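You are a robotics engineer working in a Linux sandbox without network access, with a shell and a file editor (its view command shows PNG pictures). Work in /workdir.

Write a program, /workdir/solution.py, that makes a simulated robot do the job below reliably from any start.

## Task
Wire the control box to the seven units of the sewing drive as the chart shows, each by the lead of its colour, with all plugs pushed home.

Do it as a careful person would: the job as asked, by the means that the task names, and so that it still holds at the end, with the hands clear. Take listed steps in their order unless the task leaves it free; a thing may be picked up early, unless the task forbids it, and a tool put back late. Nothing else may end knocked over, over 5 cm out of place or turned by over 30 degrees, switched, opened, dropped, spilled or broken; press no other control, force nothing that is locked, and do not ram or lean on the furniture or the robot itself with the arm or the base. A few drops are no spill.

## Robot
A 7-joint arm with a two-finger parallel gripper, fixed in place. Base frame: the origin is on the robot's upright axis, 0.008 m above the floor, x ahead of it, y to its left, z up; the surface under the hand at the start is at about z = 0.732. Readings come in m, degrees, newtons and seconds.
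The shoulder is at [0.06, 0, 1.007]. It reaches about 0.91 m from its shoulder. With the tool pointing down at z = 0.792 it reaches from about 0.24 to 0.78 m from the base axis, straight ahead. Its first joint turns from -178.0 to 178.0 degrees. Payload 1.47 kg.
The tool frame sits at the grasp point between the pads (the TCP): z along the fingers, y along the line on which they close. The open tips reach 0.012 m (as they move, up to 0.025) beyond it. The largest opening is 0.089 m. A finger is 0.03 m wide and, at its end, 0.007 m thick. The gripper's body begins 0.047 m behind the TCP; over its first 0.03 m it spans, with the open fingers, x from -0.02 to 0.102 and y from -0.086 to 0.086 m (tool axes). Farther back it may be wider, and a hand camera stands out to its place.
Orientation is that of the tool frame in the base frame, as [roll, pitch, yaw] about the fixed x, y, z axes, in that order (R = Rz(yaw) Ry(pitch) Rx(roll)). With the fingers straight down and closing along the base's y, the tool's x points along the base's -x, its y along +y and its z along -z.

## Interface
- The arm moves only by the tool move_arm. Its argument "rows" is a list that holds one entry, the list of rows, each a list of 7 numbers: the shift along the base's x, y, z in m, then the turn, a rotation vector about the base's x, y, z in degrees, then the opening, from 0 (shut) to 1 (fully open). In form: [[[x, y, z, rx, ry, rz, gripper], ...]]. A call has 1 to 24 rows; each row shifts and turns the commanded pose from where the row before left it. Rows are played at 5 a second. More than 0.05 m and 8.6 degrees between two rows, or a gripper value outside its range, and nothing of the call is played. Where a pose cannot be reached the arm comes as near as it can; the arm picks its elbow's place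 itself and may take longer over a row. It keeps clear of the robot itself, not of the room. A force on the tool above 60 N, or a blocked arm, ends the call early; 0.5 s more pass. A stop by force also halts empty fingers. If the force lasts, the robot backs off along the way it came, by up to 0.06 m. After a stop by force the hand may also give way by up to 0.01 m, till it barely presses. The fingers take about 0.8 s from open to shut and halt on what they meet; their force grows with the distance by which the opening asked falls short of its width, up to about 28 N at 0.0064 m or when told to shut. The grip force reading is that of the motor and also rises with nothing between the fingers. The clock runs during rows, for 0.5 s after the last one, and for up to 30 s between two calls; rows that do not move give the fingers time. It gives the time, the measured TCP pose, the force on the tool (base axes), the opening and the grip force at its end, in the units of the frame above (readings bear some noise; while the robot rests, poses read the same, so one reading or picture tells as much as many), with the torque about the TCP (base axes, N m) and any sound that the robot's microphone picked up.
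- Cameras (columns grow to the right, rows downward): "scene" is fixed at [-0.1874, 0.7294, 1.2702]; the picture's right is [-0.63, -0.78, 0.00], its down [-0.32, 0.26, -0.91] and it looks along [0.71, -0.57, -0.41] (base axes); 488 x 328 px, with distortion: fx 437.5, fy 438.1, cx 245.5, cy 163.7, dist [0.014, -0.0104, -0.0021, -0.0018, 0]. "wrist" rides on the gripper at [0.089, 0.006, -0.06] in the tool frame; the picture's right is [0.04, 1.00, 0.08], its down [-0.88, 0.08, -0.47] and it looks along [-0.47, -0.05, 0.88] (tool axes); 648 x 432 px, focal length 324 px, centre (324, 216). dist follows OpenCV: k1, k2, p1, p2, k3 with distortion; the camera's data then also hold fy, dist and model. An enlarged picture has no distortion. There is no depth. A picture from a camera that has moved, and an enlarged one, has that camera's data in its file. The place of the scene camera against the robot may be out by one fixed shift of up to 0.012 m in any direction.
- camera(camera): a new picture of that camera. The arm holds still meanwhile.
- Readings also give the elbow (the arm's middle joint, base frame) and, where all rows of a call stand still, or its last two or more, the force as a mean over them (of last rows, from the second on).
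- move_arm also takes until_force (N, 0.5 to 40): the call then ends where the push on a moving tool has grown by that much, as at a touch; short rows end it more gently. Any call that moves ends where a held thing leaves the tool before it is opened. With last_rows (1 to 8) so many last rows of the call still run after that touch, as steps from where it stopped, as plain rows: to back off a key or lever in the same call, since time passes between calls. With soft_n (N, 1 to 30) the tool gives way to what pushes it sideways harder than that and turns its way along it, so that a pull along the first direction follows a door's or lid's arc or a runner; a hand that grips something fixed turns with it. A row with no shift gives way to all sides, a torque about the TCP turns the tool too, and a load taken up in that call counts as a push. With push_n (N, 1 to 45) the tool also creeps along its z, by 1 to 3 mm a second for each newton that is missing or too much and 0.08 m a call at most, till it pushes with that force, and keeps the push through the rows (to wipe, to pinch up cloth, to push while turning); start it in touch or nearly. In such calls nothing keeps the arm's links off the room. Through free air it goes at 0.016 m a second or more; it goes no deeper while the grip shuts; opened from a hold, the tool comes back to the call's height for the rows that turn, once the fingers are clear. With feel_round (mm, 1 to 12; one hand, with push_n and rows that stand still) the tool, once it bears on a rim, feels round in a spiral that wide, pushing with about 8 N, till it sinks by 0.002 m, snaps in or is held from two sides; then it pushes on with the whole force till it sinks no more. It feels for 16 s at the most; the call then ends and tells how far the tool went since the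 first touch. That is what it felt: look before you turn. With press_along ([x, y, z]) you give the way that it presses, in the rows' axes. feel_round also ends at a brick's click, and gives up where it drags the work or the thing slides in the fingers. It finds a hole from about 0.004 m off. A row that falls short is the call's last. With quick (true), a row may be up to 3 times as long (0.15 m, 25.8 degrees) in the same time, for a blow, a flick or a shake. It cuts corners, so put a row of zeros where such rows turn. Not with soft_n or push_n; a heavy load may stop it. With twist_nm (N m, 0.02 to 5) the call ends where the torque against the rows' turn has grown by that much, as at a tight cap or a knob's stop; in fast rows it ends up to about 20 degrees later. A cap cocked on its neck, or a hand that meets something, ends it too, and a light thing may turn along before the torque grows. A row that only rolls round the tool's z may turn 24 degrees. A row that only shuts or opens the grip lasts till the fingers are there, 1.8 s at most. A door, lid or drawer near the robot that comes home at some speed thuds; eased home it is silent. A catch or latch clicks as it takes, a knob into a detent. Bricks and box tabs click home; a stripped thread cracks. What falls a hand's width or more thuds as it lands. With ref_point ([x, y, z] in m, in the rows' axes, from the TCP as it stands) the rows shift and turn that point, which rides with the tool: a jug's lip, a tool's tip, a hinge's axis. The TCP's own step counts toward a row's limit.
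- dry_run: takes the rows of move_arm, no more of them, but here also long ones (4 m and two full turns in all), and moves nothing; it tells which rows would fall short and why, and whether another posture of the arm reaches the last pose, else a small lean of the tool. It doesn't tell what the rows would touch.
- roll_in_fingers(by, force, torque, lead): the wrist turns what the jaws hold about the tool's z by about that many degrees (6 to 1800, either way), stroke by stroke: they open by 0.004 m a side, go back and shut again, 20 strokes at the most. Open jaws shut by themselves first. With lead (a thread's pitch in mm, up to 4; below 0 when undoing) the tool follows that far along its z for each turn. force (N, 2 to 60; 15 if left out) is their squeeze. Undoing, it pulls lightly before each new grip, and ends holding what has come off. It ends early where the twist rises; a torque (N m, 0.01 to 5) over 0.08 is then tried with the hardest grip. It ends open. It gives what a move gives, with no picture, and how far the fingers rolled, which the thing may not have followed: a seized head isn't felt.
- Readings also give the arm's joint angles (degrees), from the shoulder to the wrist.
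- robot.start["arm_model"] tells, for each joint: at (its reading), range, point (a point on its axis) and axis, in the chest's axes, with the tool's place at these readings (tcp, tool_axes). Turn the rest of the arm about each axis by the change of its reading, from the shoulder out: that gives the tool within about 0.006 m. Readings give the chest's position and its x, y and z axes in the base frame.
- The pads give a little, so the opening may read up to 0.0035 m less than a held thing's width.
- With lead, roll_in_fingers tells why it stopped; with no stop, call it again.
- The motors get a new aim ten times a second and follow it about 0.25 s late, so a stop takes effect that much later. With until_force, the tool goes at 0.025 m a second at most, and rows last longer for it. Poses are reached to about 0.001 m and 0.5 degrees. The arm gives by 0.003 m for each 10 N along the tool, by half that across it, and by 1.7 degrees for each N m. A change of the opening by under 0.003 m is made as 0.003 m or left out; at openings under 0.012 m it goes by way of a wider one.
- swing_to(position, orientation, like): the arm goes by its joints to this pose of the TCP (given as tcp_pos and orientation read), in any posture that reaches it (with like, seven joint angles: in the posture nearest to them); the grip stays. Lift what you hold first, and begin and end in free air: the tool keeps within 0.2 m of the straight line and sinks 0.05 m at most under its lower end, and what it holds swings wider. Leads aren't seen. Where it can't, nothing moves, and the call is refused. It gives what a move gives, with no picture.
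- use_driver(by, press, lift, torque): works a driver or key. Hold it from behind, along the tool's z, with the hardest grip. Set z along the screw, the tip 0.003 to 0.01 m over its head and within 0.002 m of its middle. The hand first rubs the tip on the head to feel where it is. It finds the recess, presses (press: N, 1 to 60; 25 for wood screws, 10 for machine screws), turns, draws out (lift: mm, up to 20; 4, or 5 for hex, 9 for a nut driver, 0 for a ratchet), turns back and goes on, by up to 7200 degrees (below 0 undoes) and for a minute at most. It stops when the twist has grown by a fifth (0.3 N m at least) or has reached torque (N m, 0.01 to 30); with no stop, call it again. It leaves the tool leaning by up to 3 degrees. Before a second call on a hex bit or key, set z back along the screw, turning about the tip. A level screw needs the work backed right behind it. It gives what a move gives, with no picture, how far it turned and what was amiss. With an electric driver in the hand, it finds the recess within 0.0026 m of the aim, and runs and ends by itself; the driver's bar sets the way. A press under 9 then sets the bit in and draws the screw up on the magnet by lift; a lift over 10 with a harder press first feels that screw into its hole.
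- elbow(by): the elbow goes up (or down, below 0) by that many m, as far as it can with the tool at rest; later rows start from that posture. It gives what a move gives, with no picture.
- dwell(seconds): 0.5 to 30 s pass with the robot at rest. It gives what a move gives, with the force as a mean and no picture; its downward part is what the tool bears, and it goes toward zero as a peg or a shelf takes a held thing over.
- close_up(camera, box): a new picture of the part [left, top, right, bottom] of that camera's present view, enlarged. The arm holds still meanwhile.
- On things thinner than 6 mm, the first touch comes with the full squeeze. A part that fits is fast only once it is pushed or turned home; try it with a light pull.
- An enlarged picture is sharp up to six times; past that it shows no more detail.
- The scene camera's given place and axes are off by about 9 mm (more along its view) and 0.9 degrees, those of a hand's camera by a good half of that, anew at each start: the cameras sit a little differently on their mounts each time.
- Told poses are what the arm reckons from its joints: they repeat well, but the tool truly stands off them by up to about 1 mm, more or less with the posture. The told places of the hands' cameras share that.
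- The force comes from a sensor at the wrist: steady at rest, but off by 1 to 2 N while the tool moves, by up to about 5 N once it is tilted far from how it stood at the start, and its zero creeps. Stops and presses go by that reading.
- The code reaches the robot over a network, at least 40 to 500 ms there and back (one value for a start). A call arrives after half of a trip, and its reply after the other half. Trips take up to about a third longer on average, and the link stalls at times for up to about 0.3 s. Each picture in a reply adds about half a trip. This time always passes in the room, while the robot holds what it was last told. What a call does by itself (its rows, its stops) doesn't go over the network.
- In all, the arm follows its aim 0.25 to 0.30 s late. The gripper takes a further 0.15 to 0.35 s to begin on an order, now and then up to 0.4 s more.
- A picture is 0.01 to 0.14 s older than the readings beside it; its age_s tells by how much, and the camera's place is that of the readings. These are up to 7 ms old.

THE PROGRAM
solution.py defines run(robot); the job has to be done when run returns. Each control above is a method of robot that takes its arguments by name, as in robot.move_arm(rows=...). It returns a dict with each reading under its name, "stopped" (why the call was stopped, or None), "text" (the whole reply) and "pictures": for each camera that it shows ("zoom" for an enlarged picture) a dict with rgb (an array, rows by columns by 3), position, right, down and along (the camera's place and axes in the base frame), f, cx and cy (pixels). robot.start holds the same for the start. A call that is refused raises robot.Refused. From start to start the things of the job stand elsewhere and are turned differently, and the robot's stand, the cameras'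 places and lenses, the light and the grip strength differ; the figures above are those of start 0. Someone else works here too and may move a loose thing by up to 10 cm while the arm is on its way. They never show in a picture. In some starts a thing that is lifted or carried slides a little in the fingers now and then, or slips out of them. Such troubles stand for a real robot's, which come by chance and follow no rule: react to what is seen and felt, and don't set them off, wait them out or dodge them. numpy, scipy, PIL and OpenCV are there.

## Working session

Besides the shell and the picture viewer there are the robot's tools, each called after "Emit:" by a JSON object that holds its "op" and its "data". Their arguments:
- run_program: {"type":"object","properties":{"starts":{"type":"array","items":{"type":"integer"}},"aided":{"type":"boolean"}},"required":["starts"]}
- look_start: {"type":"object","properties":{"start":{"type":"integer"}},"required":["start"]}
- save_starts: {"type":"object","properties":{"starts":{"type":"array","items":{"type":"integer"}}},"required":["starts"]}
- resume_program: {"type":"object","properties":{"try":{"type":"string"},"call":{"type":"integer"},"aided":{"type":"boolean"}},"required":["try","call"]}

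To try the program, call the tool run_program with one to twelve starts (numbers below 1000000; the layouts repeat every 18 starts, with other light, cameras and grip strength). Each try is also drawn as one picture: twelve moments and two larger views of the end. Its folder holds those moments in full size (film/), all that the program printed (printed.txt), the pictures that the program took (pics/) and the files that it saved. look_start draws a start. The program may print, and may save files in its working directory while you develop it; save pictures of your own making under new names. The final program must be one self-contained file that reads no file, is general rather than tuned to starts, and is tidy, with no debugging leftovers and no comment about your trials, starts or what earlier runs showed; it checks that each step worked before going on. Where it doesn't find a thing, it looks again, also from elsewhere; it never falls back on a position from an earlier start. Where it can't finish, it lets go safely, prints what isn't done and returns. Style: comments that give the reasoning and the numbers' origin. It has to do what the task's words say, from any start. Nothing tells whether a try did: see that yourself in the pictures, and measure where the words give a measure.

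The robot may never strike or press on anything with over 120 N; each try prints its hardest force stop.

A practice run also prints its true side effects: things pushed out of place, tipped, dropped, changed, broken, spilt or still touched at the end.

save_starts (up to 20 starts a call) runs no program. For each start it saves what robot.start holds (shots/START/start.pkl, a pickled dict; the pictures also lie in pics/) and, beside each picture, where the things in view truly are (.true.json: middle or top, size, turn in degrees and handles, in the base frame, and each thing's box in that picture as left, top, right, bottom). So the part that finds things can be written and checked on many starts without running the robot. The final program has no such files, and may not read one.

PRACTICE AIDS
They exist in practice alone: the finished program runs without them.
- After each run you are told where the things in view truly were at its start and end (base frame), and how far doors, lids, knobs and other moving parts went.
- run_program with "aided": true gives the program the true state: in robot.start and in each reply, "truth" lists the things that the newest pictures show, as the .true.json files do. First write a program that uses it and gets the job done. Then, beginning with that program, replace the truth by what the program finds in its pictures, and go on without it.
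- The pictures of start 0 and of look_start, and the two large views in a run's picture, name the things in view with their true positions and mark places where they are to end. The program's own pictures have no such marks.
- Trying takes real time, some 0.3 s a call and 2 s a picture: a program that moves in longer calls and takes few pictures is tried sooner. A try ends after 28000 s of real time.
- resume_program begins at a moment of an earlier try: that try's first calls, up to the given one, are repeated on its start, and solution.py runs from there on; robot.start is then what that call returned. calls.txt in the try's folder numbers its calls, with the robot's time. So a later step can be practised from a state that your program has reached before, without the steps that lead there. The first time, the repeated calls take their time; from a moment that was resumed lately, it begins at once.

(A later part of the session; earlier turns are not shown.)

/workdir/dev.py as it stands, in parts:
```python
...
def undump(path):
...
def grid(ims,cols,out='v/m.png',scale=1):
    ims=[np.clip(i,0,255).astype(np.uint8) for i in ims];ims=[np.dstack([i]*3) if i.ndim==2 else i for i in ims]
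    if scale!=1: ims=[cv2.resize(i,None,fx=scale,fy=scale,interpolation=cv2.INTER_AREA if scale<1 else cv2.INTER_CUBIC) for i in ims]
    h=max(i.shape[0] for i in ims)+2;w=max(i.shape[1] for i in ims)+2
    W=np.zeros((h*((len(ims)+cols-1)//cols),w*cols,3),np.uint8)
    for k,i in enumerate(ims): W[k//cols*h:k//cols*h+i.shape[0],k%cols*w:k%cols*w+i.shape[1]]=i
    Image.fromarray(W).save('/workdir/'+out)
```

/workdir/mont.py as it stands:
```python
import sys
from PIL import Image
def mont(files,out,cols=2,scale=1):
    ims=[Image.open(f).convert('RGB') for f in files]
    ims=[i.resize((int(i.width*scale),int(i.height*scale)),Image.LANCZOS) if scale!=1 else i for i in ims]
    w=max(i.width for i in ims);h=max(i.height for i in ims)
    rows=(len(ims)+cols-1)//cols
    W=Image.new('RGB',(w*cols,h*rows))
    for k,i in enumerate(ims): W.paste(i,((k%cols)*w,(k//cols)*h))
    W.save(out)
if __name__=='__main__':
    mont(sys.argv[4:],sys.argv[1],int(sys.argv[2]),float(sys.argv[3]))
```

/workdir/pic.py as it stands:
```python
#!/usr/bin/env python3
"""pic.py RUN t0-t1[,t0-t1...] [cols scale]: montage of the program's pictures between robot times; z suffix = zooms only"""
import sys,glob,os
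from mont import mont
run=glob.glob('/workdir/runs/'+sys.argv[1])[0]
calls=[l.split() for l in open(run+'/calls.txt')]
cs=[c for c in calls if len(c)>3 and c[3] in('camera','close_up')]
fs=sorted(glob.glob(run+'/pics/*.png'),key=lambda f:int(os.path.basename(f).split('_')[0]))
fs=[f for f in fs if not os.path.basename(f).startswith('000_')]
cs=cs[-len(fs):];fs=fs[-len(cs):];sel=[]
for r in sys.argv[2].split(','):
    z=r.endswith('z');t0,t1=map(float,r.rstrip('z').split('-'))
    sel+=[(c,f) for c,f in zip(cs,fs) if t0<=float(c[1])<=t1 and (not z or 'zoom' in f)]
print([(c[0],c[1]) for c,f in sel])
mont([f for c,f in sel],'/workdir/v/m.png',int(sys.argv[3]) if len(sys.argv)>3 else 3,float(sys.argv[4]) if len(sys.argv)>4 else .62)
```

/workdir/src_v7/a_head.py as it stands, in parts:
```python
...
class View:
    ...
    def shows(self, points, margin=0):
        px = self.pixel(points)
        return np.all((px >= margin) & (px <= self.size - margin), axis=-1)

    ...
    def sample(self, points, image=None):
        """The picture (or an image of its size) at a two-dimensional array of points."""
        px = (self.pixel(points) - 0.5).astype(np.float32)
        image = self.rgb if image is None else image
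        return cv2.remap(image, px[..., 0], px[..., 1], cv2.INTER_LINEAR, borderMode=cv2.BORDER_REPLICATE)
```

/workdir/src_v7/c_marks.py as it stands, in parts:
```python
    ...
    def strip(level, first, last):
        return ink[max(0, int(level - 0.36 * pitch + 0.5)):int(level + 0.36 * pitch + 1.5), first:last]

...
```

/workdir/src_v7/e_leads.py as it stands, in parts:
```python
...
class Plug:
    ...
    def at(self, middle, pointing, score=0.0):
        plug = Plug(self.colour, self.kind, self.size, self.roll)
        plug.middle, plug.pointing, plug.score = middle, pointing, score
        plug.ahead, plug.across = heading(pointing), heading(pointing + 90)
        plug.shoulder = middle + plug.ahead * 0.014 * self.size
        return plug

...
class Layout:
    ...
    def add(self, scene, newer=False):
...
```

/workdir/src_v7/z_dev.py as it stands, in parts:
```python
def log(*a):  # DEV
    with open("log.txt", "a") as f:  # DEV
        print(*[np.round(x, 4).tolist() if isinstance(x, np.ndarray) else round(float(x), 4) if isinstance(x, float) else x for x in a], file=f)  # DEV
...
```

```bash
cd /workdir; grep -E "^=====|^by |^stock" runs/044_start78/log.txt | sed "s/^stock.*\('purple'[^]]*\]\).*/  \1/" | head -24 | cut -c1-200; cat > ov.py <<'E'
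exec(open('dev.py').read())
r=sys.argv[1];ims=[]
for t in sys.argv[2:]:
    f=min(glob.glob(f'runs/{r}/stock*.pkl'),key=lambda f:abs(int(f[-10:-4])-float(t)))
    views,bench,pal,S=undump(f)
    L,O=np.meshgrid(np.arange(.6,-.6,-.0016),np.arange(-.04,.42,.0016))
    P=bench.at(L,O,0*L+.003);im=np.zeros(L.shape+(3,),np.uint8);best=np.full(L.shape,9.)
    for v in views:
        s=v.sample(P);d=np.linalg.norm((P-v.place)[...,:2],axis=-1)+2*(s.max(-1)<60)+9*~v.shows(P,1)
        im[d<best]=s[d<best];best=np.minimum(best,d)
    cv2.putText(im,f[-10:-4],(5,15),0,.5,(255,255,255));ims.append(im)
grid(ims,2)
E
python3 ov.py 044_start78 60 150 220 290 400 480
```

```text
stock {}
  'purple': [(0.107, 0.257, 113, 0.98), (-0.395, 0.207, -92, 0.93)]
===== 61.2 the unit for port 2 green
  'purple': [(0.108, 0.257, 114, 0.98), (-0.395, 0.207, -92, 0.93)]
===== 166.9 port 2 green
  'purple': [(0.108, 0.257, 114, 0.98), (-0.395, 0.207, -92, 0.93)]
===== 242.6 the unit for port 1 blue
  'purple': [(0.108, 0.257, 114, 0.97), (-0.395, 0.207, -92, 0.93)]
===== 312.6 port 1 blue
by body 68.0 18 0.02 [-0.0592, 0.0949, 0.006] 20.0 0.0258
  'purple': [(0.108, 0.257, 112, 0.98), (-0.395, 0.207, -92, 0.94)]
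===== 435.2 the unit for port 4 red
  'purple': [(0.109, 0.257, 113, 0.98), (-0.395, 0.207, -92, 0.94)]
===== 499.2 the unit for port 6 orange
  'purple': [(0.108, 0.257, 113, 0.98), (-0.395, 0.207, -92, 0.93)]
===== 567.9 port 6 orange
  'purple': [(0.108, 0.257, 113, 0.98), (-0.395, 0.207, -92, 0.93)]
===== 672.0 the unit for port 5 white
  'purple': [(0.108, 0.257, 112, 0.98), (-0.395, 0.207, -92, 0.93)]
===== 741.7 port 4 red
  'purple': [(0.109, 0.257, 113, 0.97), (-0.395, 0.207, -92, 0.93)]
===== 845.0 port 5 white
  'purple': [(0.108, 0.255, 115, 0.98), (-0.394, 0.207, -92, 0.93)]
===== 916.0 port 3 yellow
```

View /workdir/v/m.png

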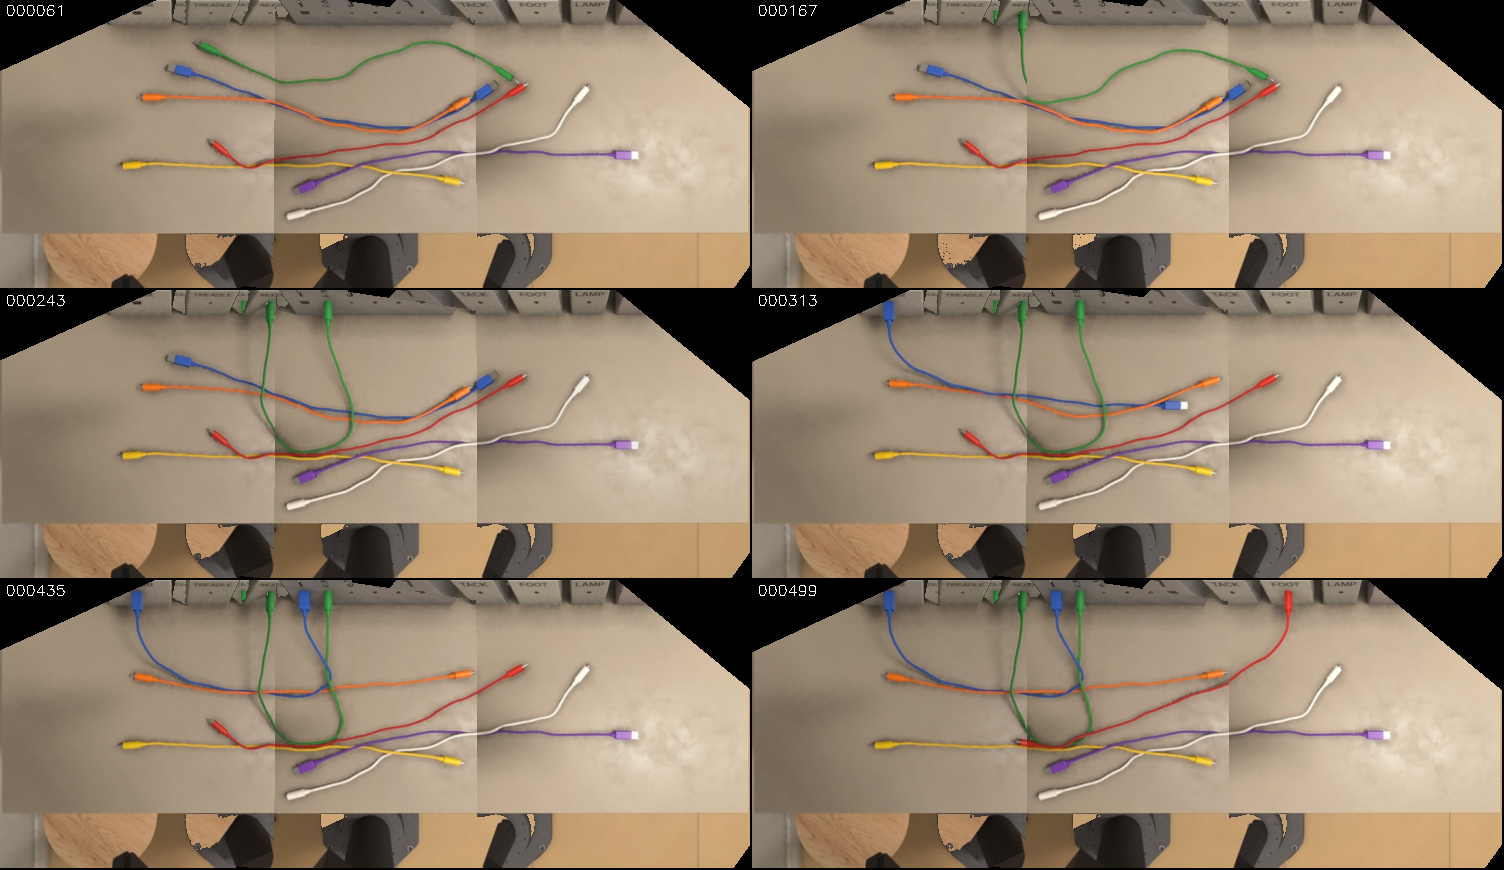

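```bash
cd /workdir && sed -n '/^===== 916/,$p' runs/044_start78/log.txt | grep -v -E "^seated|^truth|^profile" | cut -c1-190 | grep -v "^    " | head -30; sed -n '/^===== 916/,$p' runs/044_start78/log.txt | grep -i "thud" | cut -c1-250; python3 pic.py 044_start78 910-1080 4 0.58
```

```text
===== 916.0 port 3 yellow
close yellow [([-0.1183, 0.1958, 0.006], -86, 0.98, 0)]
by cord [-0.0721, 0.2019, 0.0022] [-0.1088, 0.0881, 0.0] [-0.147, 0.2581, 0.006] 60.0 0.026 0.0028
take 0 0 0.0 height 0.0006 width 0.0034 wanted 0.0075
close yellow [([-0.2004, 0.2479, 0.006], -13, 1.0, 0)]
plan 7 False (7, 0, 139) 16
spread 0.0039
take 7 0 0.0 height 0.0105 width 0 wanted 0.0111
close yellow [([-0.2229, 0.2607, 0.006], -32, 0.97, 0)]
by cord [-0.226, 0.2623, 0.0022] [0.0796, 0.0084, 0.0] [-0.1848, 0.2691, 0.006] 60.0 0.026 0.0296
take 0 0 0.0 height 0.0109 width 0 wanted 0.0075
close yellow [([-0.2233, 0.26, 0.006], -33, 0.98, 0)]
plan 7 False (7, 0, 0) 0
take 7 0 0.0 height 0.0005 width 0.0106 wanted 0.0111
plug in port 3 yellow [0.0214, 0.0, 0.0243] 7 0.0
held yellow [-0.72, 0.71, 1.0] -0.5 0.669 0.0
RESULT port 3 yellow True
stock {'yellow': [(0.223, 0.243, 46, 0.89)], 'purple': []}
===== 1072.3 the unit for port 3 yellow
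close yellow [([0.2239, 0.2426, 0.006], 46, 0.97, 0)]
plan 7 False (7, 0, 0) 0
take 7 0 0.0 height 0.0005 width 0.011 wanted 0.0111
plug in the unit for port 3 yellow [0.0205, -0.0, 0.0241] 7 0.0
held yellow [-0.56, 0.17, 0.5] -0.5 0.7199 0.0
RESULT the unit for port 3 yellow True
stock {'purple': []}
    mv 970.8 [0.4747, 0.0995, 0.8076] [179.9, -6.9, 26.1] F [-0.2, 0.9, 0.2] M [-0.11, 0.0, -0.01] w 0.0217 [16, 5, -2, 144, 4, 25, -16] {'until_force': 5}  {'heard': 'thud, thud'}
[('608', '910.7'), ('610', '913.5'), ('612', '916.2'), ('614', '922.5'), ('627', '953.8'), ('640', '975.9'), ('650', '1000.6'), ('658', '1026.0'), ('691', '1066.8'), ('693', '1069.6'), ('695', '1072.5'), ('697', '1077.6')]
```

View /workdir/v/m.png

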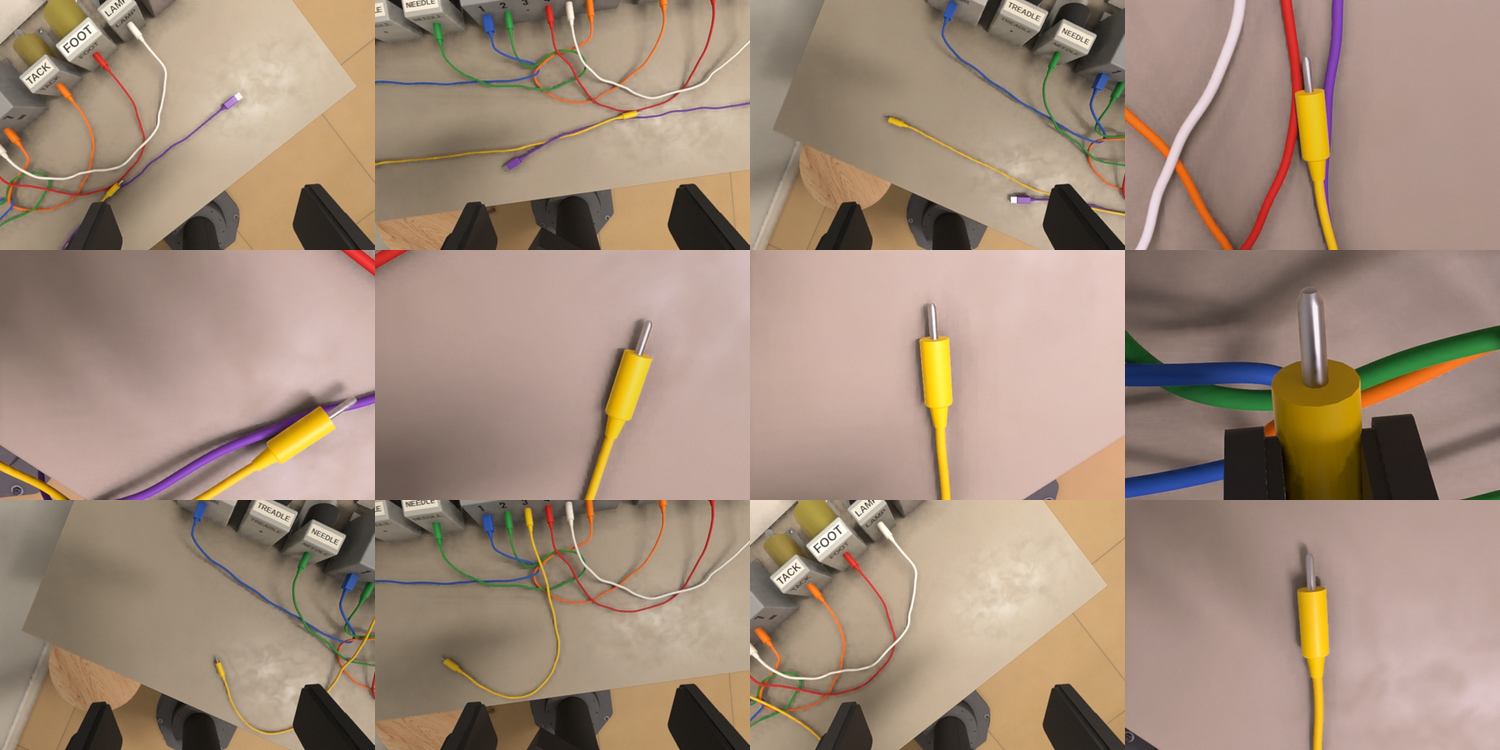

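```bash
cd /workdir && python3 - <<'E'
import glob,re,numpy as np
n=0;O=[]
for f in sorted(glob.glob('runs/0[234][2457]_start*/log.txt')):
    seen=set();st={}
    for l in open(f):
        if l.startswith('stock'):
            st=eval(l[6:])
            for c,ps in st.items():
                if any(p[1]>0.315 for p in ps) and (c,len(ps)) not in seen: seen.add((c,len(ps)));print(f,c,ps)
        if 'thud' in l: print(f,l[:60].strip(),l[l.find("{'heard"):].strip())
        if l.startswith('by cord'):
            a=re.findall(r'\[.*?\]',l);O.append((0,eval(a[0])[1],eval(a[0])[1]+eval(a[1])[1],any(len(p)==2 for p in st.values())))
        if l.startswith('by body'):
            a=re.findall(r'\[.*?\]',l);O.append((1,0,eval(a[0])[1],any(len(p)==2 for p in st.values())))
O=np.array(O)
for k in (0,1): print(np.histogram(O[(O[:,0]==k)&(O[:,3]>0),2],np.arange(.06,.31,.02))[0])
E
grep -n "def far_end" -A28 src/e_leads.py; grep -n "def follow" -A25 src/e_leads.py
```

```text
runs/022_start10/log.txt white [(-0.302, 0.27, -105, 1.07), (0.191, 0.318, 96, 1.07)]
runs/022_start11/log.txt yellow [(0.33, 0.319, 133, 0.91), (0.098, 0.187, -72, 0.55)]
runs/022_start11/log.txt yellow [(0.33, 0.318, 133, 0.91)]
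runs/022_start16/log.txt white [(0.078, 0.286, 67, 1.14), (0.533, 0.347, -9, 0.58)]
runs/022_start5/log.txt purple [(0.401, 0.319, 127, 0.96), (-0.072, 0.181, -116, 0.91)]
runs/022_start5/log.txt yellow [(0.323, 0.339, 92, 0.59)]
runs/025_start19/log.txt yellow [(-0.201, 0.272, -104, 0.95), (0.3, 0.316, 129, 0.0)]
runs/025_start22/log.txt white [(-0.295, 0.3, -55, 0.92), (0.159, 0.319, 117, 0.71)]
runs/025_start28/log.txt white [(-0.299, 0.269, -105, 1.12), (0.189, 0.318, 94, 0.91)]
runs/025_start29/log.txt yellow [(-0.18, 0.226, -150, 0.91), (0.25, 0.319, 122, 0.79)]
runs/025_start30/log.txt yellow [(0.404, 0.328, 106, 0.83)]
runs/034_start38/log.txt white [(-0.353, 0.32, -91, 0.94)]
runs/034_start43/log.txt white [(0.021, 0.32, 86, 1.15)]
runs/035_start42/log.txt mv 2620.5 [0.4185, 0.1985, 0.8752] [-179.7, 0.0, 173.7] {'heard': 'thud'}
runs/035_start42/log.txt mv 2759.0 [0.4127, 0.1841, 0.8748] [-179.8, 0.1, 167.8] {'heard': 'thud'}
runs/037_start58/log.txt white [(0.164, 0.317, 115, 0.98), (-0.309, 0.3, -60, 0.97)]
runs/037_start60/log.txt purple [(-0.312, 0.223, -98, 0.97), (-0.048, 0.332, -160, 0.0)]
runs/037_start60/log.txt mv 1388.3 [0.4638, 0.3482, 0.8583] [180.0, -6.9, 117.4] {'heard': 'thud'}
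runs/037_start64/log.txt white [(-0.297, 0.269, -105, 1.12), (0.188, 0.318, 96, 1.0)]
runs/037_start66/log.txt red [(0.209, 0.197, 98, 0.96), (-0.257, 0.318, -133, 0.94)]
runs/037_start66/log.txt red [(-0.27, 0.332, -107, 0.0)]
runs/044_start78/log.txt mv 970.8 [0.4747, 0.0995, 0.8076] [179.9, -6.9, 26.1] F {'heard': 'thud, thud'}
runs/044_start82/log.txt white [(-0.287, 0.265, -100, 0.9), (0.187, 0.319, 96, 0.79)]
runs/044_start84/log.txt yellow [(0.404, 0.329, 105, 0.81)]
[ 0 39 34 15 10 14 22 19  7 11 18 14]
[ 0 47 44 28 21 33 27 13 13 10 11  3]
194:    def far_end(self, colour, start):
195-        """Where a lead is last seen, going along it from near `start`, and its bearing there. None if it is not seen."""
196-        seen = cv2.morphologyEx((self.maps[colour] > 0.5).astype(np.uint8), cv2.MORPH_OPEN, np.ones((2, 2)))
197-        _, pieces = cv2.connectedComponents(seen)
198-        points = self.grid[::2, ::2][((seen > 0) & (np.bincount(pieces.ravel())[pieces] > 60))[::2, ::2]]
199-        if len(points) < 40:
200-            return None
201-        # Jumps of up to 7 cm bridge other leads that lie along it, but cost more than keeping to the cord.
202-        gaps = np.linalg.norm(points[:, None] - points, axis=2)
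203-        ways = dijkstra(gaps ** 1.2 * (gaps < 0.07), indices=np.linalg.norm(points - start, axis=1).argmin())
204-        end = points[np.where(np.isfinite(ways), ways, 0).argmax()]
205-        return end, bearing(end - points[np.linalg.norm(points - end, axis=1) < 0.03].mean(0))
206-
207-    def follow(self, plug, starts=(180,)):
208-        """Points 5 mm apart along a plug's cord, each with its bearing toward the plug and whether it is seen.
209-
210-        Many paths grow side by side. They gain on the cord, lose on the bare bench and in bends, and pass free under other leads.
211-        """
212-        own, other = (cv2.GaussianBlur(layer.astype(np.float32), (0, 0), 1.2) for layer in (self.maps[plug.colour], self.taken(plug.colour)))
213-        gain = np.maximum(1.5 * own, 0.5 * np.maximum(other, self.detail == 0)) - 0.5
214-        gain[0] = -0.1   # this row stands for all that is behind the faces
215-        paths = (plug.middle - plug.ahead * (plug.length / 2 + 0.008)) * np.ones((len(starts), 1, 1))
216-        ways, totals, turns = plug.pointing + np.array(starts), np.zeros(len(starts)), np.arange(-32, 33, 8)
217-        best_total, best = 0.0, paths[0]
218-        for _ in range(80):
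219-            parents = np.repeat(np.arange(len(ways)), len(turns))
220-            ways = (ways[:, None] + turns).ravel()
221-            ends = paths[parents, -1] + 0.005 * heading(ways)
222-            totals = (totals[:, None] - 0.6 * (turns / 32) ** 2).ravel() + gain[self.cells(ends)]
207:    def follow(self, plug, starts=(180,)):
208-        """Points 5 mm apart along a plug's cord, each with its bearing toward the plug and whether it is seen.
209-
210-        Many paths grow side by side. They gain on the cord, lose on the bare bench and in bends, and pass free under other leads.
211-        """
212-        own, other = (cv2.GaussianBlur(layer.astype(np.float32), (0, 0), 1.2) for layer in (self.maps[plug.colour], self.taken(plug.colour)))
213-        gain = np.maximum(1.5 * own, 0.5 * np.maximum(other, self.detail == 0)) - 0.5
214-        gain[0] = -0.1   # this row stands for all that is behind the faces
215-        paths = (plug.middle - plug.ahead * (plug.length / 2 + 0.008)) * np.ones((len(starts), 1, 1))
216-        ways, totals, turns = plug.pointing + np.array(starts), np.zeros(len(starts)), np.arange(-32, 33, 8)
217-        best_total, best = 0.0, paths[0]
218-        for _ in range(80):
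219-            parents = np.repeat(np.arange(len(ways)), len(turns))
220-            ways = (ways[:, None] + turns).ravel()
221-            ends = paths[parents, -1] + 0.005 * heading(ways)
222-            totals = (totals[:, None] - 0.6 * (turns / 32) ** 2).ravel() + gain[self.cells(ends)]
223-            order = np.argsort(-totals)
224-            _, distinct = np.unique(np.round(np.column_stack([ends[:, :2] / 0.003, ways / 16]))[order], axis=0, return_index=True)
225-            kept = order[np.sort(distinct)[:200]]
226-            paths, ways, totals = np.concatenate([paths[parents[kept]], ends[kept, None]], 1), ways[kept], totals[kept]
227-            if totals[0] > best_total:
228-                best_total, best = totals[0], paths[0]
229-        if len(best) < 8 and len(starts) == 1:   # the cord may be folded back beside the plug
230-            return self.follow(plug, (80, -80))
231-        return [(best[k], bearing(best[max(k - 2, 0)] - best[k + 2]), own[self.cells(best[k])] > 0.4) for k in range(1, len(best) - 2)]
```

```bash
cd /workdir && wc -l src/*.py
```

```text
    91 src/a_head.py
   194 src/b_arm.py
   121 src/c_marks.py
   262 src/d_survey.py
   231 src/e_leads.py
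    87 src/f_grasp.py
   109 src/f_hold.py
   334 src/g_hand.py
   414 src/h_job.py
    16 src/z_dev.py
  1859 total
```

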